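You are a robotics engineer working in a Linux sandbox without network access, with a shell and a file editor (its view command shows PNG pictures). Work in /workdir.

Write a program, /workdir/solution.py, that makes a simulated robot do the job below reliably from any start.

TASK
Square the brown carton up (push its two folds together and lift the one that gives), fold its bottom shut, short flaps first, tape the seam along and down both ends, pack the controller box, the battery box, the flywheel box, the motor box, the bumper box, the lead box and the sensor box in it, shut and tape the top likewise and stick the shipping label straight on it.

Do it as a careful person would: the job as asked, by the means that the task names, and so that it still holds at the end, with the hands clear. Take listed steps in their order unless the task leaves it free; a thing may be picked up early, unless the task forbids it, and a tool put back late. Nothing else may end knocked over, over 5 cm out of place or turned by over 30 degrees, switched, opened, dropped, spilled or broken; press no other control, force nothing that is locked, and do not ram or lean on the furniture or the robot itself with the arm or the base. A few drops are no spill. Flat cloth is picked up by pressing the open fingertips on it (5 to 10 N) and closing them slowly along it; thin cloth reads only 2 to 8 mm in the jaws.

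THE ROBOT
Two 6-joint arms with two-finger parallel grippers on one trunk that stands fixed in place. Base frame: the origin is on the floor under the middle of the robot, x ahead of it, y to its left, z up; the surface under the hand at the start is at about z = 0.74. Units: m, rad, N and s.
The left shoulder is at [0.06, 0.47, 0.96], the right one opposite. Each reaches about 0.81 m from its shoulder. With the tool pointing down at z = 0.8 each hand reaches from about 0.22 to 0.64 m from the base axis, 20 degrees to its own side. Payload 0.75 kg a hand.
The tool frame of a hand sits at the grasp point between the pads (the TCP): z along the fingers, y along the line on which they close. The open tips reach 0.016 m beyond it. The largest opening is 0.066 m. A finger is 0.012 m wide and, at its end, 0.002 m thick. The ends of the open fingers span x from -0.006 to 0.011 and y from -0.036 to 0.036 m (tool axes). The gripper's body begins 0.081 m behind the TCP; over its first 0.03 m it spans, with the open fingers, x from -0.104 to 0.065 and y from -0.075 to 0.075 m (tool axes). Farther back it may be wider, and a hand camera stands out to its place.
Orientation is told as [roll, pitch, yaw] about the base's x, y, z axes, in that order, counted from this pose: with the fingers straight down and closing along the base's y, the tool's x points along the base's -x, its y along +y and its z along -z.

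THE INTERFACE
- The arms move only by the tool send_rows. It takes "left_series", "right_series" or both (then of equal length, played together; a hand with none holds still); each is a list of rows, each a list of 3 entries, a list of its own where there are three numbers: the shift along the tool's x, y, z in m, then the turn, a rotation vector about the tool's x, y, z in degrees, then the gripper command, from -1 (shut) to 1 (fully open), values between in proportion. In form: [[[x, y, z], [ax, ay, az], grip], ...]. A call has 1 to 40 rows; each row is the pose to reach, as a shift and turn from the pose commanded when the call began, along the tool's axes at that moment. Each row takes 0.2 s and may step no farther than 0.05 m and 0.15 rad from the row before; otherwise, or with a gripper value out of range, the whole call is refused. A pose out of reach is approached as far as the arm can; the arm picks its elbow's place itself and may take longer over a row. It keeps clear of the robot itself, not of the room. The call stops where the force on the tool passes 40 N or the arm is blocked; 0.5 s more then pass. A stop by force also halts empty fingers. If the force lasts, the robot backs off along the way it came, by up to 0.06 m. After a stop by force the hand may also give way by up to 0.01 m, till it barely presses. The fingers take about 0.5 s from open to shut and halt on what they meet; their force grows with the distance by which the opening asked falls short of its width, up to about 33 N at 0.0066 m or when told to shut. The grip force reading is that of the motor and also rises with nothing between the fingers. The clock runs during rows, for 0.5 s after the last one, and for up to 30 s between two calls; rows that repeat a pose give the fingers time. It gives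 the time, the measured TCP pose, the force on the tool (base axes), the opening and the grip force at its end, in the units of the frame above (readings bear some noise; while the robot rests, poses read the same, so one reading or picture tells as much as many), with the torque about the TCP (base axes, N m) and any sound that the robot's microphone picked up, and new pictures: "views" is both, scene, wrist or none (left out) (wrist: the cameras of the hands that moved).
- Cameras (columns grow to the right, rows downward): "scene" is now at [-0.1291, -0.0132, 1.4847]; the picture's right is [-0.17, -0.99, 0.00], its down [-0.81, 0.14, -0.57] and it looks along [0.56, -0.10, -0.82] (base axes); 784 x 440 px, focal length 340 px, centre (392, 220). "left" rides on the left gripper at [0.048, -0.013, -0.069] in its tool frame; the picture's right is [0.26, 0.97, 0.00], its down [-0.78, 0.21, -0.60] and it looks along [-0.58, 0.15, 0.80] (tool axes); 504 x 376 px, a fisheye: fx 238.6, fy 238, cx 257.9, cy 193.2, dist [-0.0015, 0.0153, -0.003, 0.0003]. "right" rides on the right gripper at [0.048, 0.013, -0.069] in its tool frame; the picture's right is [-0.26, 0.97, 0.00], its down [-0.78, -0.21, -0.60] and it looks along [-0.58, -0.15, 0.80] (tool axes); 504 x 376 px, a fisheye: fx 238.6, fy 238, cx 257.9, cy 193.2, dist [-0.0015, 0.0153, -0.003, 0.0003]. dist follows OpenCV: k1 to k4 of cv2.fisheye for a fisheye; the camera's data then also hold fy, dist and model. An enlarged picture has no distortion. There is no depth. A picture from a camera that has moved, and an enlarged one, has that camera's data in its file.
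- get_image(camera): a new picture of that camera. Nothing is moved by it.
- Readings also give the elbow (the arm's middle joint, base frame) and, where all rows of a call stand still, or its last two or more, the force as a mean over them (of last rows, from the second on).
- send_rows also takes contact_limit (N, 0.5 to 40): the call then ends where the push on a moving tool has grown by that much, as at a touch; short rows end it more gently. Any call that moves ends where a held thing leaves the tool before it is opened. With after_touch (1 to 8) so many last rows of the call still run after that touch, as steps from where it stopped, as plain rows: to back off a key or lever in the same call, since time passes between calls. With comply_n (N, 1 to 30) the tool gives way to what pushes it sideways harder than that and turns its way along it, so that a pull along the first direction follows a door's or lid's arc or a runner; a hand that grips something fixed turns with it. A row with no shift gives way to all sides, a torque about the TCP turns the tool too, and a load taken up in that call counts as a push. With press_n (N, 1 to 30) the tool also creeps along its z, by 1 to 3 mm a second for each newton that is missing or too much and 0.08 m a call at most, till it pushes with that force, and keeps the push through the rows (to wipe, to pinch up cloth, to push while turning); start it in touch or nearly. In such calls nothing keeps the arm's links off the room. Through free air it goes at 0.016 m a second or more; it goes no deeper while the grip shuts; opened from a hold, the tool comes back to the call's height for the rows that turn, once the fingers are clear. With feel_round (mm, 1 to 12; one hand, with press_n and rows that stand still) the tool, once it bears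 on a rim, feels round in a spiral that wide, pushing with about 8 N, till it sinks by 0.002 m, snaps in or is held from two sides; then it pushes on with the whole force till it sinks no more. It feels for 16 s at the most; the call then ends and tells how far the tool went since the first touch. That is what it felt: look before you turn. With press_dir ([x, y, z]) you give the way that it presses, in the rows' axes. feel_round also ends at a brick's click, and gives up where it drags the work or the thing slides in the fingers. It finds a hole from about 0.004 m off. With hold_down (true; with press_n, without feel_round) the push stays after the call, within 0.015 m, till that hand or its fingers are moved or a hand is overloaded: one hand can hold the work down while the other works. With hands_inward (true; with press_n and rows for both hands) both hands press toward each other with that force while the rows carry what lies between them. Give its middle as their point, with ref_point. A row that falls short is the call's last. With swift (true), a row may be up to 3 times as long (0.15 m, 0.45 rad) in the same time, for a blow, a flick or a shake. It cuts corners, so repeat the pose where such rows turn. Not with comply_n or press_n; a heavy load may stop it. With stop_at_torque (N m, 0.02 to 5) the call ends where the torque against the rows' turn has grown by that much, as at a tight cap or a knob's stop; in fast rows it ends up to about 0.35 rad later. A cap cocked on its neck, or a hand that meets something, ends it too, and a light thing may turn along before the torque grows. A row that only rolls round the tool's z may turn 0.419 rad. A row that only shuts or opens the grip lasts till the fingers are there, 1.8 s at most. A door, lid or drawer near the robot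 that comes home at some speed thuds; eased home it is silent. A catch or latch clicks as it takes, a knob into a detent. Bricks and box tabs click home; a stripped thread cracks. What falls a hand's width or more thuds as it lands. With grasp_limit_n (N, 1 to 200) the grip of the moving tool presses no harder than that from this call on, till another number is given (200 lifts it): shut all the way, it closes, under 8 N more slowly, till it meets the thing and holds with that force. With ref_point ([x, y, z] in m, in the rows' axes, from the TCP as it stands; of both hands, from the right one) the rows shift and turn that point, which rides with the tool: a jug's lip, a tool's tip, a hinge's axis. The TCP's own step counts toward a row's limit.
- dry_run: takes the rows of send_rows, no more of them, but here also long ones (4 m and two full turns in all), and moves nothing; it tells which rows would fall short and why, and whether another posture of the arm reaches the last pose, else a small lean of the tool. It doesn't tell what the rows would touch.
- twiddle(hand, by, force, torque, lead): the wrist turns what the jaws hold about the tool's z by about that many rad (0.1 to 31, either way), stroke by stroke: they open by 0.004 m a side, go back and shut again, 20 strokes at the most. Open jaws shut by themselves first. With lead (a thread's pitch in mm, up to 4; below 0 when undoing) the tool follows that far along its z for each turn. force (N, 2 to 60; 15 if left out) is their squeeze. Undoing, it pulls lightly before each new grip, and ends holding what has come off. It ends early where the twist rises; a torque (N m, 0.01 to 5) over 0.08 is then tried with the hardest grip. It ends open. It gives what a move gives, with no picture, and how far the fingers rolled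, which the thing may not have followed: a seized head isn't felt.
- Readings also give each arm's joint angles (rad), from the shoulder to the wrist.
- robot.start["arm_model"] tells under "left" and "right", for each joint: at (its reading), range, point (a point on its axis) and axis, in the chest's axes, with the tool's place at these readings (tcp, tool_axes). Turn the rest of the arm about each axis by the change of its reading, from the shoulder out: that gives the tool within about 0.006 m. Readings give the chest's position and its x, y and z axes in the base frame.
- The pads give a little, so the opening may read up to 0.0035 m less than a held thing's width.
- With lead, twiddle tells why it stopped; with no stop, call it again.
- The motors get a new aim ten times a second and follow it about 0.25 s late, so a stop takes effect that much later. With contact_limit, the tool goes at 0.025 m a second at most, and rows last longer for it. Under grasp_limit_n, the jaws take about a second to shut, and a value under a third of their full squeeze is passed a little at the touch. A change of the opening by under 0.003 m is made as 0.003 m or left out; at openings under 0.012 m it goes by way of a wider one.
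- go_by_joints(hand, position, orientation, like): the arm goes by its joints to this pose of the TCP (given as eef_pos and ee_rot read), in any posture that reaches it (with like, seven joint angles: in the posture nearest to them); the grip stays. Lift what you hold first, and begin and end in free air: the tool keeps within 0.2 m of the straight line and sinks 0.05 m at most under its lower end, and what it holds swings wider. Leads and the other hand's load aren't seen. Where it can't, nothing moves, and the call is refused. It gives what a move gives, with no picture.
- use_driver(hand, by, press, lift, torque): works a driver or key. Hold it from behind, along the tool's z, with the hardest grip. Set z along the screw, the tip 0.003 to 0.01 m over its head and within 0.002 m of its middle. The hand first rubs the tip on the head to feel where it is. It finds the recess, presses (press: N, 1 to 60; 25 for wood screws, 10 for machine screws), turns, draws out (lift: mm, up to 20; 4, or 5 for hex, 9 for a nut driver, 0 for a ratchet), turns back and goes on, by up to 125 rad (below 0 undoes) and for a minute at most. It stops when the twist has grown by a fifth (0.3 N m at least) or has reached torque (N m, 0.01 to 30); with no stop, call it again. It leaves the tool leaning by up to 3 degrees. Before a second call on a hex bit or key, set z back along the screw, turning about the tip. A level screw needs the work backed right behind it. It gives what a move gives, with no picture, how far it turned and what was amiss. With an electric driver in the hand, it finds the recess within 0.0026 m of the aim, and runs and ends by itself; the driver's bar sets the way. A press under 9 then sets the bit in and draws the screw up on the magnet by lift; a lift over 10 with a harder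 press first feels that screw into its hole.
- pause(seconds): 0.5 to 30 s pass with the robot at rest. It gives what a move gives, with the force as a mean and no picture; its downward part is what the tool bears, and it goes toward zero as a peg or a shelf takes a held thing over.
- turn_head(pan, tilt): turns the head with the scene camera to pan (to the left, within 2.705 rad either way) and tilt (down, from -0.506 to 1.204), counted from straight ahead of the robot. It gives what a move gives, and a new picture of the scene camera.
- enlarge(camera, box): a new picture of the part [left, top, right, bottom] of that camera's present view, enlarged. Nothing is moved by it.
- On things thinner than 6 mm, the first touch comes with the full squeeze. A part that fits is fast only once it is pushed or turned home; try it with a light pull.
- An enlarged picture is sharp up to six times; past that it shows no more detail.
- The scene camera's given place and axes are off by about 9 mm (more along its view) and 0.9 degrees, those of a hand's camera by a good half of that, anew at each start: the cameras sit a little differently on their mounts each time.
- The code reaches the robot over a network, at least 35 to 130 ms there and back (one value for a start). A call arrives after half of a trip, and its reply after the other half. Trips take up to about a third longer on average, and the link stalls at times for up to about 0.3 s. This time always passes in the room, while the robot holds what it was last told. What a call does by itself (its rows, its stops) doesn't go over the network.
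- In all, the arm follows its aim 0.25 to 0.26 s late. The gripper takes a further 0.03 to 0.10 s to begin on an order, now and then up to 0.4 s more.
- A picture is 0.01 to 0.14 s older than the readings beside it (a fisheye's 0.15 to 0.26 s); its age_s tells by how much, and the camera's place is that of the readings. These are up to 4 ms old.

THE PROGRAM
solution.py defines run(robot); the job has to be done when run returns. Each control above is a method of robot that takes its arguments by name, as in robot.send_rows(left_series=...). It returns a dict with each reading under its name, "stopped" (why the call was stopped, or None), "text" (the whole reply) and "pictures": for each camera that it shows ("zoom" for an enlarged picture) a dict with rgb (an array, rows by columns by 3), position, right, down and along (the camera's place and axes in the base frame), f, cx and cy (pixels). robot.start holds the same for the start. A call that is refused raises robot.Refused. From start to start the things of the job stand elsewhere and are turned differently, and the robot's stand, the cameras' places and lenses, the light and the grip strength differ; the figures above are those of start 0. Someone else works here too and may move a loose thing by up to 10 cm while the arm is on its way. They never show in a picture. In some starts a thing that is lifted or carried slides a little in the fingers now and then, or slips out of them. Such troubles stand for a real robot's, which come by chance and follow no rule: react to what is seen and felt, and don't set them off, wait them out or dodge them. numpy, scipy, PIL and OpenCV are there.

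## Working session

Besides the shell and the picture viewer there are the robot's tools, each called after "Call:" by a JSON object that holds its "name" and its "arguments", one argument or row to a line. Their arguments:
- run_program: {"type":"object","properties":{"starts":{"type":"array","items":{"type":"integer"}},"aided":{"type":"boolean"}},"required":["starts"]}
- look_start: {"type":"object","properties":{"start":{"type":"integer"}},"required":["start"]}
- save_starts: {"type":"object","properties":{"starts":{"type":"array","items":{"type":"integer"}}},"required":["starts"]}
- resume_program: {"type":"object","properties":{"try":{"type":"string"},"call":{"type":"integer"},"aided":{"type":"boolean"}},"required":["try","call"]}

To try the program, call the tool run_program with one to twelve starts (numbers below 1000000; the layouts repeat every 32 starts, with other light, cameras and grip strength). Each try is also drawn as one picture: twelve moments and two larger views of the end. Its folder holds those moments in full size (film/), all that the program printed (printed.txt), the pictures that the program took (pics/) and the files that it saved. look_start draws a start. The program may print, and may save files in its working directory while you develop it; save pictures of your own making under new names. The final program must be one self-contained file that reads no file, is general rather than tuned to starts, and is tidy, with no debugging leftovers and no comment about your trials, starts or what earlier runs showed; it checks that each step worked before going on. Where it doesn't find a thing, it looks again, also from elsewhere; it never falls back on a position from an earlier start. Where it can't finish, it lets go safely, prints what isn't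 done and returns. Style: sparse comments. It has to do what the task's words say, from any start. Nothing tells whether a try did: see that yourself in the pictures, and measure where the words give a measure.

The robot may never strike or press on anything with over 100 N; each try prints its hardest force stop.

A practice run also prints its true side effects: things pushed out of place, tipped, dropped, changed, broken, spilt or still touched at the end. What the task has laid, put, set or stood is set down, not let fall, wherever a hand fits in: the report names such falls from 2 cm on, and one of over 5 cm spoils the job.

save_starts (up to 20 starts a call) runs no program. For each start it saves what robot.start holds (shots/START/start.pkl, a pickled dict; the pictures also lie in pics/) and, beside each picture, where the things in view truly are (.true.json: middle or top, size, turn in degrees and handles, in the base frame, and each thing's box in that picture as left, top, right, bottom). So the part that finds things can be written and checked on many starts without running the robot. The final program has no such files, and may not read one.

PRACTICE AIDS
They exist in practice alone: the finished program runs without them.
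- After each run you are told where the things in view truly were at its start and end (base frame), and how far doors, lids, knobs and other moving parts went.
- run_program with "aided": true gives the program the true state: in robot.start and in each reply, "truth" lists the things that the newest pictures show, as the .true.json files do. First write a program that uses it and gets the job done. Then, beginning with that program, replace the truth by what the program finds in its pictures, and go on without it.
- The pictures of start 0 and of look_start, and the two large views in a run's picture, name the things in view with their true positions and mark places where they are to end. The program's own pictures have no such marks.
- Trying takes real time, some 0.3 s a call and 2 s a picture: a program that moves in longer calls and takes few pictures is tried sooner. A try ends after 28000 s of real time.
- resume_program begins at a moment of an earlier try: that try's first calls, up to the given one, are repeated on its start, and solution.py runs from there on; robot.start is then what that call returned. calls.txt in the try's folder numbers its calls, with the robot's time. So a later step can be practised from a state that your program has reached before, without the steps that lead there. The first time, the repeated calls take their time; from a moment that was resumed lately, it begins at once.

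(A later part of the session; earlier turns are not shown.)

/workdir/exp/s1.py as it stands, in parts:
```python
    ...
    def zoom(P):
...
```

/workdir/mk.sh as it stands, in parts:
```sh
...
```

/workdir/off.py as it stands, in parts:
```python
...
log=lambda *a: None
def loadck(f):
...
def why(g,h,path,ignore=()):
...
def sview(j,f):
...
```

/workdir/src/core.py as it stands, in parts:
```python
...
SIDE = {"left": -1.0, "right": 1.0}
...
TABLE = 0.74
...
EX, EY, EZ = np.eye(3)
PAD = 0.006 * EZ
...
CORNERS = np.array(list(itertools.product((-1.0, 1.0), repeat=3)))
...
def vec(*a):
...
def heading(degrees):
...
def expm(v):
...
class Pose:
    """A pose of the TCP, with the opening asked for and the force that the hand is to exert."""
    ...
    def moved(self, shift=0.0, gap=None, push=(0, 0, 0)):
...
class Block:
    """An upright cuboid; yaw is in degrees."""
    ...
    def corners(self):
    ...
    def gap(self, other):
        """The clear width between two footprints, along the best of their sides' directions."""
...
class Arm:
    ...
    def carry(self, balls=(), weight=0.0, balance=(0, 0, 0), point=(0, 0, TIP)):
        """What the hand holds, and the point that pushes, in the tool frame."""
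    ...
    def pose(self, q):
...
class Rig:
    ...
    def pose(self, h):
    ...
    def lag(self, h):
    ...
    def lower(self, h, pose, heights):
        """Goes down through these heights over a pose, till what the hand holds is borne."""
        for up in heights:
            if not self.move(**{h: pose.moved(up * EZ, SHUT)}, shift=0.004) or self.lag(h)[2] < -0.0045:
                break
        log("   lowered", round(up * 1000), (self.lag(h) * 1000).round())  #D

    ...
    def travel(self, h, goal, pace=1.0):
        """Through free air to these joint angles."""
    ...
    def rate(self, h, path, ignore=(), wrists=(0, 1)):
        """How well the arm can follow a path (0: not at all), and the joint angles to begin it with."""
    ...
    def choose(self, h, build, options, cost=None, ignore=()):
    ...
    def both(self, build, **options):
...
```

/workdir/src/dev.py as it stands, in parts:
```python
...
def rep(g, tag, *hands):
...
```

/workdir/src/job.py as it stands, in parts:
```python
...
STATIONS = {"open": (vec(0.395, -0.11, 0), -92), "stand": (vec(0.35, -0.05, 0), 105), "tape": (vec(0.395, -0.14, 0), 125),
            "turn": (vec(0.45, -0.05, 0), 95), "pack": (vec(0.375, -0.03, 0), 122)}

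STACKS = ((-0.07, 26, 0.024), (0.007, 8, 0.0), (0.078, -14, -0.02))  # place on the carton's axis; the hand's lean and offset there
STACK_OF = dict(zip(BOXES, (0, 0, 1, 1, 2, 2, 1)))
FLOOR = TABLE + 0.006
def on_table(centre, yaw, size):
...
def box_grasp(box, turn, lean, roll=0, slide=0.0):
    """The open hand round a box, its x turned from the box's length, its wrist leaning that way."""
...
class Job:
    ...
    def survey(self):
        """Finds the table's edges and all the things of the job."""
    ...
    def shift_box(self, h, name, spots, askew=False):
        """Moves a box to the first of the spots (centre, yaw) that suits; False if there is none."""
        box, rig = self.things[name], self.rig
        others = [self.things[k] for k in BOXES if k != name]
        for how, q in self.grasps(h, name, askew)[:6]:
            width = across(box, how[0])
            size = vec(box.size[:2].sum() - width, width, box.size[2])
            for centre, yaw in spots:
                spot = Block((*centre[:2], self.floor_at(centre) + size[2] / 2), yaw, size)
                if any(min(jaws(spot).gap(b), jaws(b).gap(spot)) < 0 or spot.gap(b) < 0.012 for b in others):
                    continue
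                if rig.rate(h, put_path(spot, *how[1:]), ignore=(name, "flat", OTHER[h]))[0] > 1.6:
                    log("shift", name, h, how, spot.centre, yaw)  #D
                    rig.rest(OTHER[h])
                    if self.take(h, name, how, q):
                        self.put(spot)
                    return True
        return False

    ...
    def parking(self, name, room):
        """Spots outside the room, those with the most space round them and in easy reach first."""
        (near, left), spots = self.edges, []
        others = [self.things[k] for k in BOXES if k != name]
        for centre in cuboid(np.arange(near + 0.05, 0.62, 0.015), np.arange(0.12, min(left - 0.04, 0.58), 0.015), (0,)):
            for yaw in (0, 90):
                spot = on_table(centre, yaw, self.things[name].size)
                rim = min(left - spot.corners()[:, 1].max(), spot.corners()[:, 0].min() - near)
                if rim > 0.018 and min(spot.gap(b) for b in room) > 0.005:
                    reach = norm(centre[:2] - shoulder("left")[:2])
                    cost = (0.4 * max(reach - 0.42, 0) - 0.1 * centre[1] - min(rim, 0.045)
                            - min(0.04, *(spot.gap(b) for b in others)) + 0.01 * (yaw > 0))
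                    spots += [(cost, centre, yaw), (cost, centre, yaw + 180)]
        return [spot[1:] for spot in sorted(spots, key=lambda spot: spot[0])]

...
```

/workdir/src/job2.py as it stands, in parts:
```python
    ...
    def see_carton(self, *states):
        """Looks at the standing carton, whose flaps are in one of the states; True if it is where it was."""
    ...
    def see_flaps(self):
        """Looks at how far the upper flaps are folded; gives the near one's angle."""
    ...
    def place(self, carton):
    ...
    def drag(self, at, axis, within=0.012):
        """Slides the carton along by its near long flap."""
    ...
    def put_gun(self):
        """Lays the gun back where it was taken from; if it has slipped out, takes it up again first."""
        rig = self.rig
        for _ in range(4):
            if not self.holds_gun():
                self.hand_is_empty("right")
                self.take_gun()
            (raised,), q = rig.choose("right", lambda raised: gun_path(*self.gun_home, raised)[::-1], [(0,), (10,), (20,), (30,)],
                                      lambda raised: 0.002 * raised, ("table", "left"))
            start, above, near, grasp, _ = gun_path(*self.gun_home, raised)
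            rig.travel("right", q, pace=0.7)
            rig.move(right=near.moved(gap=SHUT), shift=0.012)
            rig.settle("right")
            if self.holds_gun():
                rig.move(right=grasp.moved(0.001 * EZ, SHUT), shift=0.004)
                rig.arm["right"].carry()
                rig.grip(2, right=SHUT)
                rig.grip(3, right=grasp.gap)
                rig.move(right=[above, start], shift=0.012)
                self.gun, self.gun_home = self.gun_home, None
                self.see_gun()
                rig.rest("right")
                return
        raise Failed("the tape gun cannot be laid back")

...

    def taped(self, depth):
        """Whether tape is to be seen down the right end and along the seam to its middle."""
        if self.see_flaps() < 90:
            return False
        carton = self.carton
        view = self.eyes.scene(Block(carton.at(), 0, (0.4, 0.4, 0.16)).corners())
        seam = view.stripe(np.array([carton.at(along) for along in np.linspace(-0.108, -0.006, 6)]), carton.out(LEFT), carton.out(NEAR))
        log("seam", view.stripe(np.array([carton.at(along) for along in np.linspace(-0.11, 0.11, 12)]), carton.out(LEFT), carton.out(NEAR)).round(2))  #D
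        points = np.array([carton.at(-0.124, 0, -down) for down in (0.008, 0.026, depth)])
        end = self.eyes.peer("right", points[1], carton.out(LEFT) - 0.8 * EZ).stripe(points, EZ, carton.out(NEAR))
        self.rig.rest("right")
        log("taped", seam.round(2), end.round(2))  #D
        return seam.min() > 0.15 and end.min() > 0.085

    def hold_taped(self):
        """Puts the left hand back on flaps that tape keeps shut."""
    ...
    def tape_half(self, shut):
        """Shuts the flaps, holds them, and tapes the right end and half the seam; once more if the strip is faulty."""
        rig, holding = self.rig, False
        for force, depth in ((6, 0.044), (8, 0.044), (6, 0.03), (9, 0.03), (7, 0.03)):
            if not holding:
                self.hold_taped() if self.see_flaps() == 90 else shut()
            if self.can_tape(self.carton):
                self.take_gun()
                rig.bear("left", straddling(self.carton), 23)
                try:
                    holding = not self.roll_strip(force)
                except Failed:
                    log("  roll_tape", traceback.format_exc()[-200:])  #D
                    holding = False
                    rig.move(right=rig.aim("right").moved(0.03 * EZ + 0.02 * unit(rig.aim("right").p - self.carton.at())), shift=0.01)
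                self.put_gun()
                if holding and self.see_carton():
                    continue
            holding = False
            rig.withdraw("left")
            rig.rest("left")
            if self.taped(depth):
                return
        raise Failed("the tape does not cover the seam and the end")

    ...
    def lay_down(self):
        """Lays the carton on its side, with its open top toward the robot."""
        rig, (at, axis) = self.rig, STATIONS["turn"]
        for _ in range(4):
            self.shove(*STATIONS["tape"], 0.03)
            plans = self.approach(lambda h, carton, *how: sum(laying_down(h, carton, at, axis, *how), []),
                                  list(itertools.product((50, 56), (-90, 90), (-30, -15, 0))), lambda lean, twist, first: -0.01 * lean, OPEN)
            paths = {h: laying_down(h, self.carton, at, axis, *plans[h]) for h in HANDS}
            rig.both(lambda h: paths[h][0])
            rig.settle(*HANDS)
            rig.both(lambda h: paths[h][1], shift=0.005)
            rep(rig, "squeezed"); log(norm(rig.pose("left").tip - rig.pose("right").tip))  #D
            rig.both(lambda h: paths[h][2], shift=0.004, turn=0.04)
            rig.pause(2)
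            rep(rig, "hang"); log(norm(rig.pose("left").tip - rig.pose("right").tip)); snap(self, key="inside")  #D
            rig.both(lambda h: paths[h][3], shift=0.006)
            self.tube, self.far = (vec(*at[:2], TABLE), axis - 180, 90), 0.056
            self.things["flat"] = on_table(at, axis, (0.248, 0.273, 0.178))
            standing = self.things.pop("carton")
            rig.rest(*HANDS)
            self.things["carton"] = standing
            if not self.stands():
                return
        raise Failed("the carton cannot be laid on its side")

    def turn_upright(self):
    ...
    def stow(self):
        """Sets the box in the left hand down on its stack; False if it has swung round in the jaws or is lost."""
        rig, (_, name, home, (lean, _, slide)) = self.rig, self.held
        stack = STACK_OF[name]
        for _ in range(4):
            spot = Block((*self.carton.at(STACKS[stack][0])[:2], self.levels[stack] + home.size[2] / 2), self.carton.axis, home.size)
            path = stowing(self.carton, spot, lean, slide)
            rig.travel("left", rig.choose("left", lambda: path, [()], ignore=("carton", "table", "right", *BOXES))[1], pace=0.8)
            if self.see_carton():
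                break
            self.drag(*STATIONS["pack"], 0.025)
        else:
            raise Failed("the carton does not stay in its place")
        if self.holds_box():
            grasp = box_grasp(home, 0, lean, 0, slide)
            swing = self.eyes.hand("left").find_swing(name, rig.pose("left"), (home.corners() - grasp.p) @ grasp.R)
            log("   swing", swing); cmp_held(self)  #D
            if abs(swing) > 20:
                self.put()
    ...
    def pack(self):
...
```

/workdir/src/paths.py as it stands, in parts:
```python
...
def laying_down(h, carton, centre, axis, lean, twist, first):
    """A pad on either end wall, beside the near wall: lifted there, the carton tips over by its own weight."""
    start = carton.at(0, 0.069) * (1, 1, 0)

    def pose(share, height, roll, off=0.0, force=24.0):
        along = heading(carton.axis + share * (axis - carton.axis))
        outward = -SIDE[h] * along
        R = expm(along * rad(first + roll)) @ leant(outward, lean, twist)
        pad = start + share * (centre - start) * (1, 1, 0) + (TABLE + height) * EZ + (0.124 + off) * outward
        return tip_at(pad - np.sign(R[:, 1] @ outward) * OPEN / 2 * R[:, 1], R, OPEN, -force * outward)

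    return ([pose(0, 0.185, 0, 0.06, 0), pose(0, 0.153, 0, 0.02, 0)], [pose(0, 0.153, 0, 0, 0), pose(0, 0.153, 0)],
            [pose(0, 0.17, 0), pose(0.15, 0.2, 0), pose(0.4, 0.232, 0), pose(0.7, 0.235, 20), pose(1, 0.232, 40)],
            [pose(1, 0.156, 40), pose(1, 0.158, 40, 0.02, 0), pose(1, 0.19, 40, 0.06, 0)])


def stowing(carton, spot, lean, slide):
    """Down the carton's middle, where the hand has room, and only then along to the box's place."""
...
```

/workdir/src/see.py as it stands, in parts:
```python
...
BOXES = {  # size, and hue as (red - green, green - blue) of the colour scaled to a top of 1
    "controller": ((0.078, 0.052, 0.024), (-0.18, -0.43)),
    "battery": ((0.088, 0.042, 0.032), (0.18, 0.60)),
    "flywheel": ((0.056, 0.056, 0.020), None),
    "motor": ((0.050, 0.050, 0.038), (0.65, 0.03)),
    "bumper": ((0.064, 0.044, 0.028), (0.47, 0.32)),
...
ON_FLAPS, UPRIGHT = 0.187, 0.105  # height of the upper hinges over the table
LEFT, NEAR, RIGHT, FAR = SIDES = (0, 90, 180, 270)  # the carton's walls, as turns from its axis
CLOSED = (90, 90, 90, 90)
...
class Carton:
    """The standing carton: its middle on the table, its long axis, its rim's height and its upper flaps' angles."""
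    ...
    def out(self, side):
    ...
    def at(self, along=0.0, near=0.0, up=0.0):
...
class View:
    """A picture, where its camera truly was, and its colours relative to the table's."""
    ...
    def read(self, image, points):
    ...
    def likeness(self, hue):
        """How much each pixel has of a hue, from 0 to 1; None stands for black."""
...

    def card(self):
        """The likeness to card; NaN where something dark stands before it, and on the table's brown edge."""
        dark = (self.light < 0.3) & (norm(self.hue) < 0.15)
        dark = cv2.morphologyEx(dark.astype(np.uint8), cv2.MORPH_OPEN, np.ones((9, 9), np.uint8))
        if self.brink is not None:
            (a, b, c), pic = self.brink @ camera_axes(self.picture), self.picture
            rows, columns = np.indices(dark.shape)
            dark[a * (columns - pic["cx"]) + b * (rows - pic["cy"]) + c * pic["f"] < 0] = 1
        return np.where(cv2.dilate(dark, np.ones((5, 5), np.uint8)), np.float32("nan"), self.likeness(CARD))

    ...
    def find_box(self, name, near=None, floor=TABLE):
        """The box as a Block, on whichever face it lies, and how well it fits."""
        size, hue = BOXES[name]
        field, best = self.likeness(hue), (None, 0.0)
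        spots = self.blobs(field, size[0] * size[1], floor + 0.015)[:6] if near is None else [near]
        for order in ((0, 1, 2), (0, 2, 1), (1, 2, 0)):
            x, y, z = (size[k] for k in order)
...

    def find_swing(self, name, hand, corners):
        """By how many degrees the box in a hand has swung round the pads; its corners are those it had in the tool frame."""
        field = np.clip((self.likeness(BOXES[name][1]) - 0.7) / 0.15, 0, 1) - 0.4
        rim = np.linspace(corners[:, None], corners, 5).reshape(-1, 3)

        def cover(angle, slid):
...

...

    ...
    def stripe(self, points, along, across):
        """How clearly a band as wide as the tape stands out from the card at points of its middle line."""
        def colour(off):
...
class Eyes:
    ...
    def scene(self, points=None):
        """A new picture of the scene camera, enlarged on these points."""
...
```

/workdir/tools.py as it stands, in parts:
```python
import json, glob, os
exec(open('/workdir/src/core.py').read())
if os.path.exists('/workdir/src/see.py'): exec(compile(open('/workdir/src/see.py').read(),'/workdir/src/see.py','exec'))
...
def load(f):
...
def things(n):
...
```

View /workdir/pics/m.png

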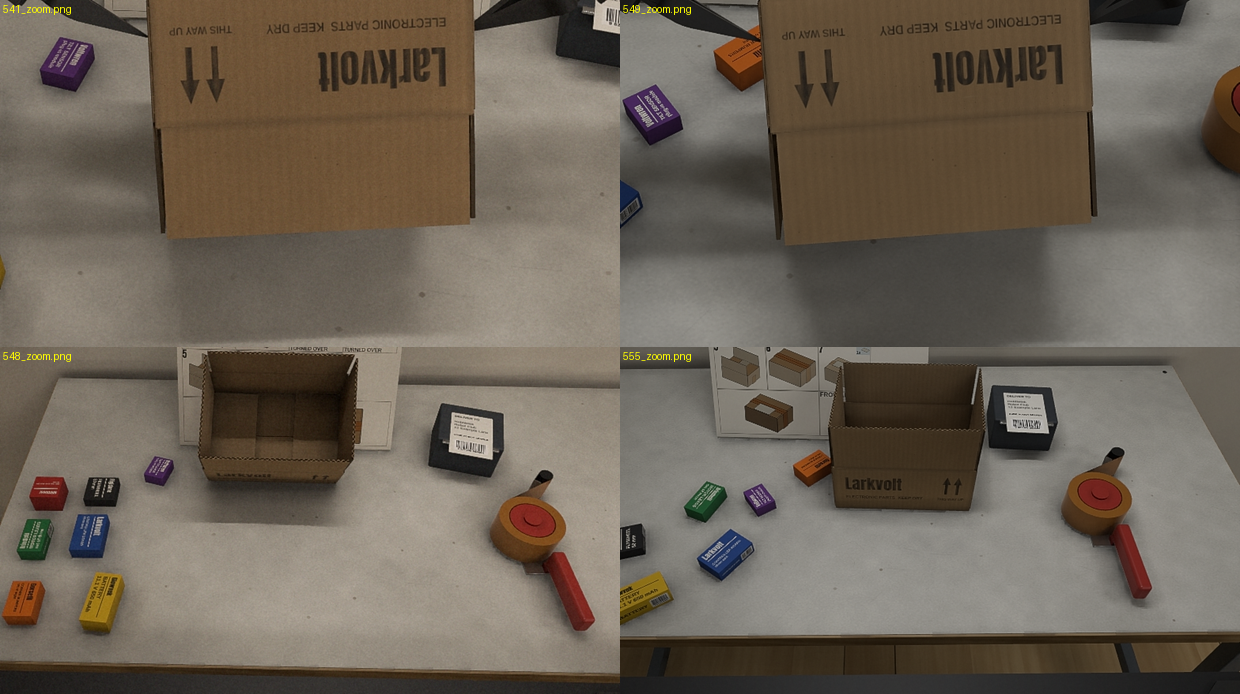

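```bash
cd /workdir && cat > t1.py <<'E'
exec(open('off.py').read())
j=loadck('runs/104_start0/turn_upright.ck'); g=j.rig; arm=g.arm['left']
for k in list(g.things):
    if k in BOXES: del g.things[k]
def test(c,stack,level,size,lean_more=0,show=False):
    _,lean,slide=STACKS[stack]; lean+=lean_more
    spot=Block((*c.at(STACKS[stack][0])[:2],level+size[2]/2),c.axis,size)
    arm.carry([(*PAD,0.06)],weight=.8)
    p=stowing(c,spot,lean,slide)
    if show: print(why(g,'left',p,("carton","table","right")))
    return g.rate('left',p,ignore=("carton","table","right"))[0]
c=Carton((.378,-.034),120,UPRIGHT)
for m in (-3,0,3): test(c,2,FLOOR,(.064,.044,.028),m,True)
for x in (.345,.36,.375,.39):
  for y in (-.03,0,.03):
    row=[]
    for ax in (110,116,122,128,134):
        c=Carton((x,y),ax,UPRIGHT)
        row.append("/".join(f"{min(test(c,s,l,(.06,.045,.026),m) for l in ls for m in (-3,3)):.1f}" for s,ls in ((0,(FLOOR,FLOOR+.025)),(1,(FLOOR,FLOOR+.058)),(2,(FLOOR,FLOOR+.03)))))
    print(x,y,*row)
E
python3 t1.py
```

```text
m0.02(j1@10/11) el0.53 w1.13@0 c99@9 | m-0.07(j5@10/11) el0.53 w1.10@0 c99@9
m0.11(j1@10/11) el0.68 w1.13@0 c98@10 | m-0.07(j5@10/11) el0.68 w1.10@0 c98@10
m0.18(j1@10/11) el0.80 w1.13@0 c96@10 | m-0.07(j5@10/11) el0.80 w1.10@0 c96@10
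0.345 -0.03 1.9/1.9/1.8 1.9/1.9/1.8 1.9/1.9/1.8 1.9/1.9/1.8 1.9/1.9/1.8
0.345 0 1.9/1.9/1.9 1.9/1.9/1.9 1.9/1.9/1.9 1.9/1.9/1.9 1.9/1.9/1.9
0.345 0.03 1.9/1.9/1.9 1.9/1.9/1.9 1.9/1.9/1.9 1.9/1.9/1.9 1.9/1.9/1.9
0.36 -0.03 1.9/1.8/1.7 1.9/1.9/1.7 1.9/1.9/1.7 1.9/1.8/1.7 1.9/1.8/1.7
0.36 0 1.9/1.9/1.8 1.9/1.9/1.8 1.9/1.9/1.8 1.9/1.9/1.8 1.9/1.9/1.8
0.36 0.03 1.9/1.9/1.9 1.9/1.9/1.9 1.9/1.9/1.9 1.9/1.9/1.9 1.9/1.9/1.9
0.375 -0.03 1.8/1.8/1.7 1.8/1.8/1.7 1.8/1.8/1.7 1.8/1.8/1.7 1.8/1.8/1.7
0.375 0 1.9/1.9/1.8 1.9/1.9/1.8 1.9/1.9/1.8 1.9/1.9/1.8 1.9/1.9/1.8
0.375 0.03 1.9/1.9/1.9 1.9/1.9/1.9 1.9/1.9/1.9 1.9/1.9/1.9 1.9/1.9/1.9
0.39 -0.03 1.8/1.8/0.0 1.8/1.8/0.0 1.8/1.8/0.0 1.8/1.8/0.0 1.8/1.8/0.0
0.39 0 1.9/1.9/1.8 1.9/1.9/1.8 1.9/1.9/1.8 1.9/1.9/1.8 1.9/1.9/1.8
0.39 0.03 1.9/1.9/1.9 1.9/1.9/1.9 1.9/1.9/1.9 1.9/1.9/1.9 1.9/1.9/1.9
```

```bash
cd /workdir && cat > ed.py <<'E'
def sub(f,a,b,n=1):
    f='/workdir/src/'+f+'.py'; s=open(f).read(); assert s.count(a)==n,(f,a[:60],s.count(a)); open(f,'w').write(s.replace(a,b))
def cut(f,a,b,new):
    f='/workdir/src/'+f+'.py'; s=open(f).read(); assert s.count(a)==1,(f,a,s.count(a)); i=s.index(a); k=s.index(b,i+len(a)); open(f,'w').write(s[:i]+new+s[k:])
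E
python3 - <<'E'
from ed import *
cut('job2','    def taped(self, depth):','        points = np.array([carton.at(-0.124','''    def see_seam(self):
        """Which twelfths of the seam have tape on them, from its right end on; tape shows that the flaps are shut."""
        if self.see_flaps() < 50:
            return np.zeros(12, bool)
        carton = self.carton
        view = self.eyes.scene(Block(carton.at(), 0, (0.4, 0.4, 0.16)).corners())
        seam = view.stripe(np.array([carton.at(along) for along in np.linspace(-0.108, 0.108, 12)]), carton.out(LEFT), carton.out(NEAR))
        log("seam", seam.round(2))  #D
        if (seam > 0.15).sum() > 2:
            self.place(Carton(carton.centre, carton.axis, carton.rim, CLOSED))
        return seam > 0.15

    def taped(self, depth):
        """Whether tape is to be seen down the right end and along the seam to its middle."""
        if not self.see_seam()[:6].all():
            return False
        carton = self.carton
''')
sub('job2','''        log("taped", seam.round(2), end.round(2))  #D
        return seam.min() > 0.15 and end.min() > 0.085''','''        log("taped", end.round(2))  #D
        return end.min() > 0.085''')
sub('job2','''self.hold_taped() if self.see_flaps() == 90 else shut()''','''self.hold_taped() if self.see_seam().sum() > 2 else shut()''')
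sub('job2','''        rig, holding = self.rig, False
        for force''','''        rig, holding = self.rig, False
        if self.gun_home:
            self.put_gun()
        for force''')
sub('job2','''lambda raised: 0.002 * raised, ("table", "left"))''','''lambda raised: 0.002 * raised, ("table", "left", "feeder", "leaflet"))''')
sub('job2','''            rig.both(lambda h: paths[h][3], shift=0.006)
''','''            rig.both(lambda h: paths[h][3], shift=0.006)
            hanging = rig.lag("left")[2] + rig.lag("right")[2]
            for down in np.arange(0.005, 0.056, 0.005):
                if not rig.both(lambda h: paths[h][3].moved(-down * EZ, push=paths[h][3].push), shift=0.005):
                    break
                if rig.lag("left")[2] + rig.lag("right")[2] < hanging - 0.008:
                    break
            rep(rig, f"laid {down:.3f}")  #D
            rig.both(lambda h: [rig.pose(h).moved(up * EZ - SIDE[h] * out * heading(axis)) for out, up in ((0.02, 0.002), (0.06, 0.035))], shift=0.006)
''')
sub('job2','''sum(laying_down(h, carton, at, axis, *how), []),''','''sum(laying_down(h, carton, at, axis, *how), []),''')
sub('job2','paths[h][3].moved(-down * EZ, push=paths[h][3].push)','paths[h][3][0].moved(-down * EZ, push=paths[h][3][0].push)')
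sub('job2','''            rig.both(lambda h: paths[h][3], shift=0.006)
''','''            rig.both(lambda h: paths[h][3][0], shift=0.006)
''')
sub('paths','''[pose(1, 0.156, 40), pose(1, 0.158, 40, 0.02, 0), pose(1, 0.19, 40, 0.06, 0)])''','''[pose(1, 0.195, 40), pose(1, 0.15, 40), pose(1, 0.158, 40, 0.02, 0), pose(1, 0.19, 40, 0.06, 0)])''')
sub('see','''    def card(self):''','''    def box_field(self, name):
        """The likeness to a box's colour. Card passes for a pale orange, which is left out."""
        field = self.likeness(BOXES[name][1])
        return np.clip((field - 0.62) / 0.25, 0, 1) if name == "bumper" else field

    def card(self):''')
sub('see','''        size, hue = BOXES[name]
        field, best = self.likeness(hue), (None, 0.0)''','''        size, field, best = BOXES[name][0], self.box_field(name), (None, 0.0)''')
sub('see','''        field = np.clip((self.likeness(BOXES[name][1]) - 0.7) / 0.15, 0, 1) - 0.4
        rim = np.linspace(corners[:, None], corners, 5).reshape(-1, 3)
''','''        field, rim = self.box_field(name) - 0.45, np.linspace(corners[:, None], corners, 5).reshape(-1, 3)
''')
sub('job','"pack": (vec(0.375, -0.03, 0), 122)','"pack": (vec(0.37, -0.005, 0), 122)')
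sub('job','others = [self.things[k] for k in BOXES if k != name]','others = [self.things[k] for k in self.unpacked if k != name]',2)
sub('job','''- min(0.04, *(spot.gap(b) for b in others))''','''- min([0.04, *(spot.gap(b) for b in others)])''')
sub('core','self.lag(h)[2] < -0.0045:','self.lag(h)[2] < -0.0045 - 0.5 * max(up, 0):')
sub('job2','''            rig.travel("left", rig.choose("left", lambda: path, [()], ignore=("carton", "table", "right", *BOXES))[1], pace=0.8)
            if self.see_carton():
                break
            self.drag(*STATIONS["pack"], 0.025)''','''            score, q = rig.rate("left", path, ("carton", "table", "right", *BOXES))
            if score:
                rig.travel("left", q, pace=0.8)
                if self.see_carton():
                    break
            self.drag(*STATIONS["pack"], 0.025 if score else 0.01)''')
E
cat > t1.py <<'E'
exec(open('off.py').read())
j=loadck('runs/103_start3/pack.ck'); arm=j.rig.arm['left']
for n,name in ((501,'controller'),(531,'battery'),(556,'flywheel'),(582,'motor'),(633,'bumper'),(656,'bumper'),(680,'bumper'),(701,'bumper'),(721,'bumper'),(740,'bumper'),(782,'lead'),(807,'sensor')):
    p=load(f'runs/103_start3/pics/{n}_left.png'); v=View(p,arm.eye[0]+arm.mount[:3],expm(arm.mount[3:])@arm.eye[1],j.eyes.white['left'])
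    _,lean,slide=STACKS[STACK_OF[name]]; s=BOXES[name][0]
    if name=='sensor': s=(s[1],s[0],s[2])
    home=on_table((0,0),0,s); g=box_grasp(home,0,lean,0,slide)
    print(v.find_swing(name,Pose(np.zeros(3),np.eye(3)),(home.corners()-g.p)@g.R),end='; ')
import glob
for s in (0,1,2,4,5,6):
    j=loadck(f'runs/104_start{s}/survey.ck'); out=[]
    for f in sorted(glob.glob(f'runs/104_start{s}/pics/*zoom.png'))[2:4]:
        v=sview(j,f); b,sh=v.find_box('bumper')
        if b: out.append((((b.centre-j.things['bumper'].centre)*1000).round(),round(sh,2),v.read(v.likeness(BOXES['bumper'][1]),b.centre+CORNERS*b.size/3@b.R.T).mean().round(2)))
    print(s,out)
E
python3 t1.py
```

```text
-8; 0; 8; 8; 8; 0; 8; 8; 0; 0; 0; 0; 0 [(array([-0., -1.,  0.]), np.float64(0.67), np.float32(0.9)), (array([-132., -750.,    0.]), np.float64(0.19), np.float32(0.62))]
1 [(array([-1., -1.,  0.]), np.float64(0.73), np.float32(0.84))]
2 [(array([-0., -0.,  0.]), np.float64(0.69), np.float32(0.98)), (array([ -21., -765.,   18.]), np.float64(0.23), np.float32(0.48))]
4 [(array([-1., -0.,  0.]), np.float64(0.69), np.float32(0.86)), (array([-159., -654.,    0.]), np.float64(0.19), np.float32(0.61))]
5 [(array([1., 0., 0.]), np.float64(0.78), np.float32(0.97)), (array([ -97., -732.,    8.]), np.float64(0.23), np.float32(0.7))]
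6 [(array([-0., -0.,  0.]), np.float64(0.64), np.float32(0.98)), (array([-139., -505.,    0.]), np.float64(0.19), np.float32(0.64))]
```

```bash
cd /workdir && python3 - <<'E'
from ed import *
sub('see','return np.clip((field - 0.62) / 0.25, 0, 1) if name == "bumper" else field','return cv2.dilate(np.clip((field - 0.62) / 0.22, 0, 1), np.ones((3, 3), np.uint8)) if name == "bumper" else field')
E
cat >> t1.py <<'E'
j=loadck('runs/104_start4/survey.ck')
for f in sorted(glob.glob(f'runs/104_start4/pics/*zoom.png'))[-4:]:
    v=sview(j,f); b,sh=v.find_box('bumper',None,TABLE+.011)
    if b: print(b.centre,b.yaw,sh)
E
python3 t1.py | sed 's/np.float[0-9]*//g; s/array//g' | cut -c1-60; ./mk.sh "$(cat ALL)"
```

```text
-8; 0; 8; 8; 8; 0; 0; 8; 8; 0; 0; 0; 0 [(([-0.,  1.,  0.]), 
1 [(([0., 0., 0.]), (0.98), (0.85)), (([ 125., -593.,    0.]
2 [(([-0., -0.,  0.]), (1.0), (0.99))]
4 [(([0., 0., 0.]), (0.98), (0.87)), (([-162., -655.,    0.]
5 [(([0., 0., 0.]), (0.88), (0.98))]
6 [(([-1.,  0.,  0.]), (0.99), (0.98))]
[0.617 0.188 0.765] 92.07507757907238 0.8777777777777778
[ 0.458 -0.457  0.765] 104.60165293564683 0.3269977030542971
[0.618 0.189 0.765] 92.14930759251102 0.9538461538461539
[ 0.371 -0.002  0.765] 21.383406449769996 0.8704657829274758
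```

Call:
{"name": "run_program", "arguments": {
  "starts": [0,1,2,4,5,6],
  "aided": true
}}

```text
start 0: the program ran to its end; ended at 2074 s after 1036 calls; force stops 0; side effects: none; picture: runs/105_start0/film.png
truly, at the start (base frame, m): controller box middle [0.504, 0.351, 0.752], turned -90.0 degrees; brown carton inside top [0.357, -0.026, 0.828], turned -94.0 degrees; battery box middle [0.346, 0.275, 0.756], turned 169.0 degrees; flywheel box middle [0.573, -0.086, 0.75], turned 89.0 degrees; motor box middle [0.469, 0.225, 0.759], turned -131.0 degrees; bumper box middle [0.613, 0.326, 0.754], turned -10.0 degrees; lead box middle [0.589, -0.2, 0.753], turned 131.0 degrees; sensor box middle [0.63, 0.07, 0.751], turned 156.0 degrees; shipping label middle [0.682, -0.331, 0.815], turned -88.0 degrees; brown carton front bottom flap middle [0.308, -0.022, 0.742], turned to 0.0 degrees (shut 90.0, open 0.0); brown carton back bottom flap middle [0.295, -0.191, 0.752], turned to 0.0 degrees (shut 90.0, open 0.0); brown carton left bottom flap middle [0.315, 0.013, 0.749], turned to 0.0 degrees (shut 90.0, open 0.0); brown carton back wall middle [0.388, -0.199, 0.752], turned to 178.0 degrees (shut 90.0, open 0.0); brown carton left wall middle [0.404, 0.006, 0.749], turned to 2.0 degrees (shut 90.0, open 0.0); brown carton left top flap middle [0.494, -0.001, 0.749], turned to 0.0 degrees (shut 90.0, open 0.0); brown carton front top flap middle [0.495, -0.037, 0.742], turned to 0.0 degrees (shut 90.0, open 0.0)
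truly, at the end (base frame, m): brown carton middle [0.465, -0.079, 0.792], turned -46.0 degrees; controller box middle [0.347, -0.082, 0.759], turned 132.0 degrees; brown carton inside top [0.402, -0.139, 0.748], turned -46.0 degrees; battery box middle [0.351, -0.086, 0.787], turned 130.0 degrees; flywheel box middle [0.4, -0.144, 0.753], turned 130.0 degrees; motor box middle [0.399, -0.14, 0.782], turned -49.0 degrees; bumper box middle [0.452, -0.199, 0.761], turned -48.0 degrees; lead box middle [0.45, -0.197, 0.788], turned -48.0 degrees; sensor box middle [0.402, -0.142, 0.812], turned -138.0 degrees; shipping label middle [0.417, -0.092, 0.846], turned -135.0 degrees; red tape gun middle [0.458, -0.424, 0.769], turned -7.0 degrees
truly, parts that move: brown carton front bottom flap turns from 90 (shut) to 0 (open) degrees: 0 at the start, 0 to 90.4 on the way, 90 at the end; brown carton back bottom flap turns from 90 (shut) to 0 (open) degrees: 0 at the start, 0 to 90.4 on the way, 90 at the end; brown carton left bottom flap turns from 90 (shut) to 0 (open) degrees: 0 at the start, -0.9 to 154.1 on the way, 89.7 at the end; brown carton back wall turns from 90 (shut) to 0 (open) degrees: 178 at the start, 45 to 178 on the way, 88.1 at the end; brown carton left wall turns from 90 (shut) to 0 (open) degrees: 2 at the start, 2 to 94.1 on the way, 91.9 at the end; brown carton left top flap turns from 90 (shut) to 0 (open) degrees: 0 at the start, -0.3 to 105.9 on the way, 89.9 at the end; brown carton front top flap turns from 90 (shut) to 0 (open) degrees: 0 at the start, -0.3 to 90.3 on the way, 90.2 at the end; brown carton right bottom flap turns from 90 (shut) to 0 (open) degrees: -0 at the start, -0.5 to 153.8 on the way, 89.7 at the end

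start 1: the program ran to its end; ended at 1004 s after 458 calls; force stops 0; side effects: none; picture: runs/105_start1/film.png
truly, at the start (base frame, m): controller box middle [0.465, 0.075, 0.752], turned -106.0 degrees; brown carton inside top [0.372, -0.105, 0.828], turned -90.0 degrees; battery box middle [0.331, 0.24, 0.756], turned 174.0 degrees; flywheel box middle [0.632, -0.171, 0.75], turned 14.0 degrees; motor box middle [0.287, 0.041, 0.759], turned -163.0 degrees; bumper box middle [0.338, 0.142, 0.754], turned -97.0 degrees; lead box middle [0.565, 0.105, 0.753], turned 107.0 degrees; sensor box middle [0.627, 0.19, 0.751], turned 164.0 degrees; shipping label middle [0.673, -0.392, 0.815], turned -104.0 degrees; brown carton left bottom flap middle [0.327, -0.07, 0.749], turned to 0.0 degrees (shut 90.0, open 0.0); brown carton left wall middle [0.417, -0.07, 0.749], turned to 2.0 degrees (shut 90.0, open 0.0); brown carton front bottom flap middle [0.323, -0.105, 0.742], turned to 0.0 degrees (shut 90.0, open 0.0); brown carton left top flap middle [0.507, -0.07, 0.749], turned to 0.0 degrees (shut 90.0, open 0.0); brown carton back bottom flap middle [0.323, -0.275, 0.752], turned to 0.0 degrees (shut 90.0, open 0.0); brown carton front top flap middle [0.511, -0.105, 0.742], turned to 0.0 degrees (shut 90.0, open 0.0); brown carton back wall middle [0.417, -0.275, 0.752], turned to 178.0 degrees (shut 90.0, open 0.0)
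truly, at the end (base frame, m): brown carton middle [0.575, -0.015, 0.785], turned 90.0 degrees; controller box middle [0.461, 0.289, 0.752], turned -180.0 degrees; brown carton inside top [0.673, -0.015, 0.788], turned 90.0 degrees; battery box middle [0.331, 0.24, 0.756], turned 174.0 degrees; flywheel box middle [0.565, 0.288, 0.75], turned -180.0 degrees; motor box middle [0.55, 0.379, 0.759], turned 91.0 degrees; bumper box middle [0.326, 0.363, 0.754], turned -180.0 degrees; lead box middle [0.454, 0.378, 0.753], turned 0.0 degrees; sensor box middle [0.627, 0.19, 0.751], turned 164.0 degrees; shipping label middle [0.673, -0.392, 0.815], turned -104.0 degrees; red tape gun middle [0.448, -0.469, 0.769], turned 3.0 degrees
truly, parts that move: brown carton left bottom flap turns from 90 (shut) to 0 (open) degrees: 0 at the start, -0.6 to 154.2 on the way, 90.6 at the end; brown carton left wall turns from 90 (shut) to 0 (open) degrees: 2 at the start, 2 to 96.5 on the way, 92.1 at the end; brown carton front bottom flap turns from 90 (shut) to 0 (open) degrees: 0 at the start, -0.2 to 90.4 on the way, 90.4 at the end; brown carton left top flap turns from 90 (shut) to 0 (open) degrees: 0 at the start, 0 to 0 on the way, -0 at the end; brown carton back bottom flap turns from 90 (shut) to 0 (open) degrees: 0 at the start, -0.3 to 90.4 on the way, 90.2 at the end; brown carton front top flap turns from 90 (shut) to 0 (open) degrees: 0 at the start, 0 to 1.2 on the way, 0.8 at the end; brown carton back wall turns from 90 (shut) to 0 (open) degrees: 178 at the start, 45 to 178 on the way, 87.9 at the end; brown carton right bottom flap turns from 90 (shut) to 0 (open) degrees: -0 at the start, -0.4 to 154.5 on the way, 93.8 at the end

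start 2: the program ran to its end; ended at 408 s after 193 calls; force stops 1, the hardest at 44 N; side effects: none; picture: runs/105_start2/film.png
truly, at the start (base frame, m): brown carton middle [0.376, -0.067, 0.742], turned -92.0 degrees; controller box middle [0.386, 0.13, 0.752], turned 84.0 degrees; brown carton inside top [0.332, -0.066, 0.828], turned -92.0 degrees; battery box middle [0.32, 0.267, 0.756], turned 79.0 degrees; flywheel box middle [0.592, 0.249, 0.75], turned 153.0 degrees; motor box middle [0.303, 0.11, 0.759], turned -119.0 degrees; bumper box middle [0.469, 0.324, 0.754], turned 142.0 degrees; lead box middle [0.539, 0.07, 0.753], turned 148.0 degrees; sensor box middle [0.465, 0.179, 0.751], turned 143.0 degrees; shipping label middle [0.675, -0.374, 0.815], turned -58.0 degrees; brown carton left bottom flap middle [0.287, -0.029, 0.749], turned to 0.0 degrees (shut 90.0, open 0.0); brown carton front bottom flap middle [0.282, -0.064, 0.742], turned to 0.0 degrees (shut 90.0, open 0.0); brown carton left wall middle [0.377, -0.032, 0.749], turned to 2.0 degrees (shut 90.0, open 0.0); brown carton back bottom flap middle [0.277, -0.234, 0.752], turned to 0.0 degrees (shut 90.0, open 0.0); brown carton back wall middle [0.371, -0.237, 0.752], turned to 178.0 degrees (shut 90.0, open 0.0); brown carton left top flap middle [0.467, -0.035, 0.749], turned to 0.0 degrees (shut 90.0, open 0.0)
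truly, at the end (base frame, m): brown carton middle [0.376, -0.067, 0.742], turned -92.0 degrees; controller box middle [0.436, 0.436, 0.752], turned -180.0 degrees; brown carton inside top [0.332, -0.066, 0.828], turned -92.0 degrees; battery box middle [0.32, 0.267, 0.756], turned 79.0 degrees; flywheel box middle [0.592, 0.249, 0.75], turned 153.0 degrees; motor box middle [0.418, 0.239, 0.759], turned 90.0 degrees; bumper box middle [0.381, 0.337, 0.754], turned 149.0 degrees; lead box middle [0.377, 0.348, 0.781], turned -1.0 degrees; sensor box middle [0.329, 0.437, 0.751], turned 0.0 degrees; shipping label middle [0.675, -0.374, 0.815], turned -58.0 degrees; red tape gun middle [0.428, -0.441, 0.769], turned 9.0 degrees; brown carton right wall middle [0.37, -0.272, 0.745], turned to 2.0 degrees (shut 90.0, open 0.0); brown carton right bottom flap middle [0.28, -0.269, 0.745], turned to -0.0 degrees (shut 90.0, open 0.0)
truly, parts that move: brown carton left bottom flap turns from 90 (shut) to 0 (open) degrees: 0 at the start, 0 to 0 on the way, 0 at the end; brown carton front bottom flap turns from 90 (shut) to 0 (open) degrees: 0 at the start, 0 to 0 on the way, 0 at the end; brown carton left wall turns from 90 (shut) to 0 (open) degrees: 2 at the start, 2 to 2 on the way, 2 at the end; brown carton back bottom flap turns from 90 (shut) to 0 (open) degrees: 0 at the start, 0 to 0 on the way, 0 at the end; brown carton back wall turns from 90 (shut) to 0 (open) degrees: 178 at the start, 178 to 178 on the way, 178 at the end; brown carton left top flap turns from 90 (shut) to 0 (open) degrees: 0 at the start, 0 to 0 on the way, 0 at the end; brown carton right bottom flap turns from 90 (shut) to 0 (open) degrees: -0 at the start, -0 to -0 on the way, -0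 at the end; brown carton front top flap turns from 90 (shut) to 0 (open) degrees: 0 at the start, 0 to 0 on the way, 0 at the end

start 4: the program ran to its end; ended at 1076 s after 499 calls; force stops 0; side effects: none; picture: runs/105_start4/film.png
truly, at the start (base frame, m): controller box middle [0.466, 0.359, 0.752], turned -38.0 degrees; brown carton inside top [0.353, -0.086, 0.828], turned -99.0 degrees; battery box middle [0.438, 0.121, 0.756], turned 152.0 degrees; flywheel box middle [0.603, -0.037, 0.75], turned 142.0 degrees; motor box middle [0.294, 0.127, 0.759], turned -130.0 degrees; bumper box middle [0.623, 0.192, 0.754], turned -89.0 degrees; lead box middle [0.578, 0.109, 0.753], turned -19.0 degrees; sensor box middle [0.404, 0.208, 0.751], turned -10.0 degrees; shipping label middle [0.696, -0.303, 0.815], turned -105.0 degrees; brown carton left bottom flap middle [0.314, -0.044, 0.749], turned to 0.0 degrees (shut 90.0, open 0.0); brown carton front bottom flap middle [0.305, -0.079, 0.742], turned to 0.0 degrees (shut 90.0, open 0.0); brown carton left wall middle [0.403, -0.059, 0.749], turned to 2.0 degrees (shut 90.0, open 0.0); brown carton back bottom flap middle [0.278, -0.246, 0.752], turned to 0.0 degrees (shut 90.0, open 0.0); brown carton back wall middle [0.37, -0.261, 0.752], turned to 178.0 degrees (shut 90.0, open 0.0); brown carton left top flap middle [0.492, -0.073, 0.749], turned to 0.0 degrees (shut 90.0, open 0.0); brown carton front top flap middle [0.49, -0.108, 0.742], turned to 0.0 degrees (shut 90.0, open 0.0)
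truly, at the end (base frame, m): brown carton middle [0.59, -0.025, 0.781], turned 89.0 degrees; controller box middle [0.466, 0.359, 0.752], turned -38.0 degrees; brown carton inside top [0.686, -0.026, 0.798], turned 89.0 degrees; battery box middle [0.343, 0.241, 0.756], turned 1.0 degrees; flywheel box middle [0.558, 0.42, 0.75], turned 91.0 degrees; motor box middle [0.331, 0.331, 0.759], turned -180.0 degrees; bumper box middle [0.464, 0.24, 0.754], turned 180.0 degrees; lead box middle [0.407, 0.435, 0.753], turned -179.0 degrees; sensor box middle [0.328, 0.421, 0.751], turned -90.0 degrees; shipping label middle [0.696, -0.303, 0.815], turned -105.0 degrees; red tape gun middle [0.45, -0.478, 0.769], turned 12.0 degrees
truly, parts that move: brown carton left bottom flap turns from 90 (shut) to 0 (open) degrees: 0 at the start, 0 to 154.1 on the way, 90.8 at the end; brown carton front bottom flap turns from 90 (shut) to 0 (open) degrees: 0 at the start, -0.3 to 90.4 on the way, 90.4 at the end; brown carton left wall turns from 90 (shut) to 0 (open) degrees: 2 at the start, 2 to 94.8 on the way, 92 at the end; brown carton back bottom flap turns from 90 (shut) to 0 (open) degrees: 0 at the start, -0.4 to 90.4 on the way, 90.2 at the end; brown carton back wall turns from 90 (shut) to 0 (open) degrees: 178 at the start, 45 to 178 on the way, 88 at the end; brown carton left top flap turns from 90 (shut) to 0 (open) degrees: 0 at the start, -0.4 to 0 on the way, -0.4 at the end; brown carton front top flap turns from 90 (shut) to 0 (open) degrees: 0 at the start, 0 to 0.7 on the way, 0.7 at the end; brown carton back top flap turns from 90 (shut) to 0 (open) degrees: 0 at the start, 0 to 0.4 on the way, 0.4 at the end

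start 5: the program ran to its end; ended at 2088 s after 1056 calls; force stops 0; side effects: none; picture: runs/105_start5/film.png
truly, at the start (base frame, m): brown carton middle [0.444, -0.026, 0.742], turned -93.0 degrees; controller box middle [0.422, 0.144, 0.752], turned 4.0 degrees; brown carton inside top [0.4, -0.024, 0.828], turned -93.0 degrees; battery box middle [0.543, 0.163, 0.756], turned -16.0 degrees; flywheel box middle [0.648, 0.226, 0.75], turned -107.0 degrees; motor box middle [0.421, 0.22, 0.759], turned -165.0 degrees; bumper box middle [0.522, 0.311, 0.754], turned 112.0 degrees; lead box middle [0.65, -0.101, 0.753], turned -80.0 degrees; sensor box middle [0.352, 0.254, 0.751], turned 93.0 degrees; shipping label middle [0.653, -0.381, 0.815], turned -88.0 degrees; brown carton back bottom flap middle [0.343, -0.191, 0.752], turned to 0.0 degrees (shut 90.0, open 0.0); brown carton back wall middle [0.437, -0.195, 0.752], turned to 178.0 degrees (shut 90.0, open 0.0); brown carton front bottom flap middle [0.351, -0.022, 0.742], turned to 0.0 degrees (shut 90.0, open 0.0); brown carton left bottom flap middle [0.356, 0.013, 0.749], turned to 0.0 degrees (shut 90.0, open 0.0); brown carton left wall middle [0.446, 0.009, 0.749], turned to 2.0 degrees (shut 90.0, open 0.0); brown carton back top flap middle [0.53, -0.2, 0.752], turned to 0.0 degrees (shut 90.0, open 0.0)
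truly, at the end (base frame, m): brown carton middle [0.456, -0.097, 0.792], turned -55.0 degrees; controller box middle [0.337, -0.084, 0.759], turned -53.0 degrees; brown carton inside top [0.385, -0.147, 0.748], turned -55.0 degrees; battery box middle [0.339, -0.087, 0.787], turned 122.0 degrees; flywheel box middle [0.38, -0.152, 0.753], turned 34.0 degrees; motor box middle [0.381, -0.148, 0.782], turned 125.0 degrees; bumper box middle [0.419, -0.21, 0.761], turned 122.0 degrees; lead box middle [0.421, -0.214, 0.788], turned 123.0 degrees; sensor box middle [0.384, -0.149, 0.812], turned -146.0 degrees; shipping label middle [0.419, -0.12, 0.845], turned 35.0 degrees; red tape gun middle [0.416, -0.431, 0.769], turned 19.0 degrees; brown carton right top flap middle [0.43, -0.208, 0.839], turned to 89.9 degrees (shut 90.0, open 0.0); brown carton right wall middle [0.453, -0.244, 0.792], turned to 91.9 degrees (shut 90.0, open 0.0)
truly, parts that move: brown carton back bottom flap turns from 90 (shut) to 0 (open) degrees: 0 at the start, 0 to 90.4 on the way, 90 at the end; brown carton back wall turns from 90 (shut) to 0 (open) degrees: 178 at the start, 45 to 178 on the way, 88.1 at the end; brown carton front bottom flap turns from 90 (shut) to 0 (open) degrees: 0 at the start, 0 to 90.4 on the way, 90 at the end; brown carton left bottom flap turns from 90 (shut) to 0 (open) degrees: 0 at the start, -0.4 to 153.9 on the way, 89.7 at the end; brown carton left wall turns from 90 (shut) to 0 (open) degrees: 2 at the start, 2 to 93.5 on the way, 91.9 at the end; brown carton back top flap turns from 90 (shut) to 0 (open) degrees: 0 at the start, 0 to 90.3 on the way, 89.9 at the end; brown carton left top flap turns from 90 (shut) to 0 (open) degrees: 0 at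 the start, -0.7 to 107.9 on the way, 89.9 at the end; brown carton front top flap turns from 90 (shut) to 0 (open) degrees: 0 at the start, -0.5 to 90.3 on the way, 90.2 at the end

start 6: the program ran to its end; ended at 1637 s after 699 calls; force stops 1, the hardest at 41 N; side effects: none; picture: runs/105_start6/film.png
truly, at the start (base frame, m): brown carton middle [0.44, 0.01, 0.742], turned -97.0 degrees; controller box middle [0.433, 0.253, 0.752], turned -36.0 degrees; brown carton inside top [0.395, 0.016, 0.828], turned -97.0 degrees; battery box middle [0.346, 0.374, 0.756], turned -58.0 degrees; flywheel box middle [0.462, 0.429, 0.75], turned 15.0 degrees; motor box middle [0.335, 0.206, 0.759], turned -43.0 degrees; bumper box middle [0.635, 0.118, 0.754], turned 131.0 degrees; lead box middle [0.552, 0.309, 0.753], turned 155.0 degrees; sensor box middle [0.557, 0.212, 0.751], turned 35.0 degrees; shipping label middle [0.72, -0.287, 0.815], turned -95.0 degrees; brown carton back bottom flap middle [0.325, -0.146, 0.752], turned to 0.0 degrees (shut 90.0, open 0.0); brown carton back wall middle [0.418, -0.158, 0.752], turned to 178.0 degrees (shut 90.0, open 0.0); brown carton front bottom flap middle [0.347, 0.022, 0.742], turned to 0.0 degrees (shut 90.0, open 0.0); brown carton left bottom flap middle [0.355, 0.057, 0.749], turned to 0.0 degrees (shut 90.0, open 0.0); brown carton left wall middle [0.444, 0.045, 0.749], turned to 2.0 degrees (shut 90.0, open 0.0); brown carton back top flap middle [0.511, -0.17, 0.752], turned to 0.0 degrees (shut 90.0, open 0.0)
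truly, at the end (base frame, m): brown carton middle [0.441, -0.101, 0.742], turned 126.0 degrees; controller box middle [0.433, 0.253, 0.752], turned -36.0 degrees; brown carton inside top [0.477, -0.075, 0.828], turned 126.0 degrees; battery box middle [0.346, 0.374, 0.756], turned -58.0 degrees; flywheel box middle [0.462, 0.429, 0.75], turned 15.0 degrees; motor box middle [0.377, 0.514, 0.759], turned -180.0 degrees; bumper box middle [0.524, 0.529, 0.754], turned -180.0 degrees; lead box middle [0.552, 0.309, 0.753], turned 155.0 degrees; sensor box middle [0.557, 0.212, 0.751], turned 35.0 degrees; shipping label middle [0.72, -0.287, 0.815], turned -95.0 degrees; red tape gun middle [0.487, -0.398, 0.769], turned 0.0 degrees; brown carton left top flap middle [0.44, -0.255, 0.829], turned to 0.5 degrees (shut 90.0, open 0.0); brown carton back top flap middle [0.368, -0.161, 0.916], turned to -0.3 degrees (shut 90.0, open 0.0)
truly, parts that move: brown carton back bottom flap turns from 90 (shut) to 0 (open) degrees: 0 at the start, 0 to 90.3 on the way, 89.7 at the end; brown carton back wall turns from 90 (shut) to 0 (open) degrees: 178 at the start, 45 to 178 on the way, 88 at the end; brown carton front bottom flap turns from 90 (shut) to 0 (open) degrees: 0 at the start, -0.1 to 90.4 on the way, 90.3 at the end; brown carton left bottom flap turns from 90 (shut) to 0 (open) degrees: 0 at the start, -0.5 to 153 on the way, 89.8 at the end; brown carton left wall turns from 90 (shut) to 0 (open) degrees: 2 at the start, 2 to 94.9 on the way, 92 at the end; brown carton back top flap turns from 90 (shut) to 0 (open) degrees: 0 at the start, -0.4 to 4 on the way, -0.3 at the end; brown carton right bottom flap turns from 90 (shut) to 0 (open) degrees: -0 at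 the start, -0.5 to 153.4 on the way, 90.4 at the end; brown carton left top flap turns from 90 (shut) to 0 (open) degrees: 0 at the start, 0 to 12.3 on the way, 0.5 at the end
```

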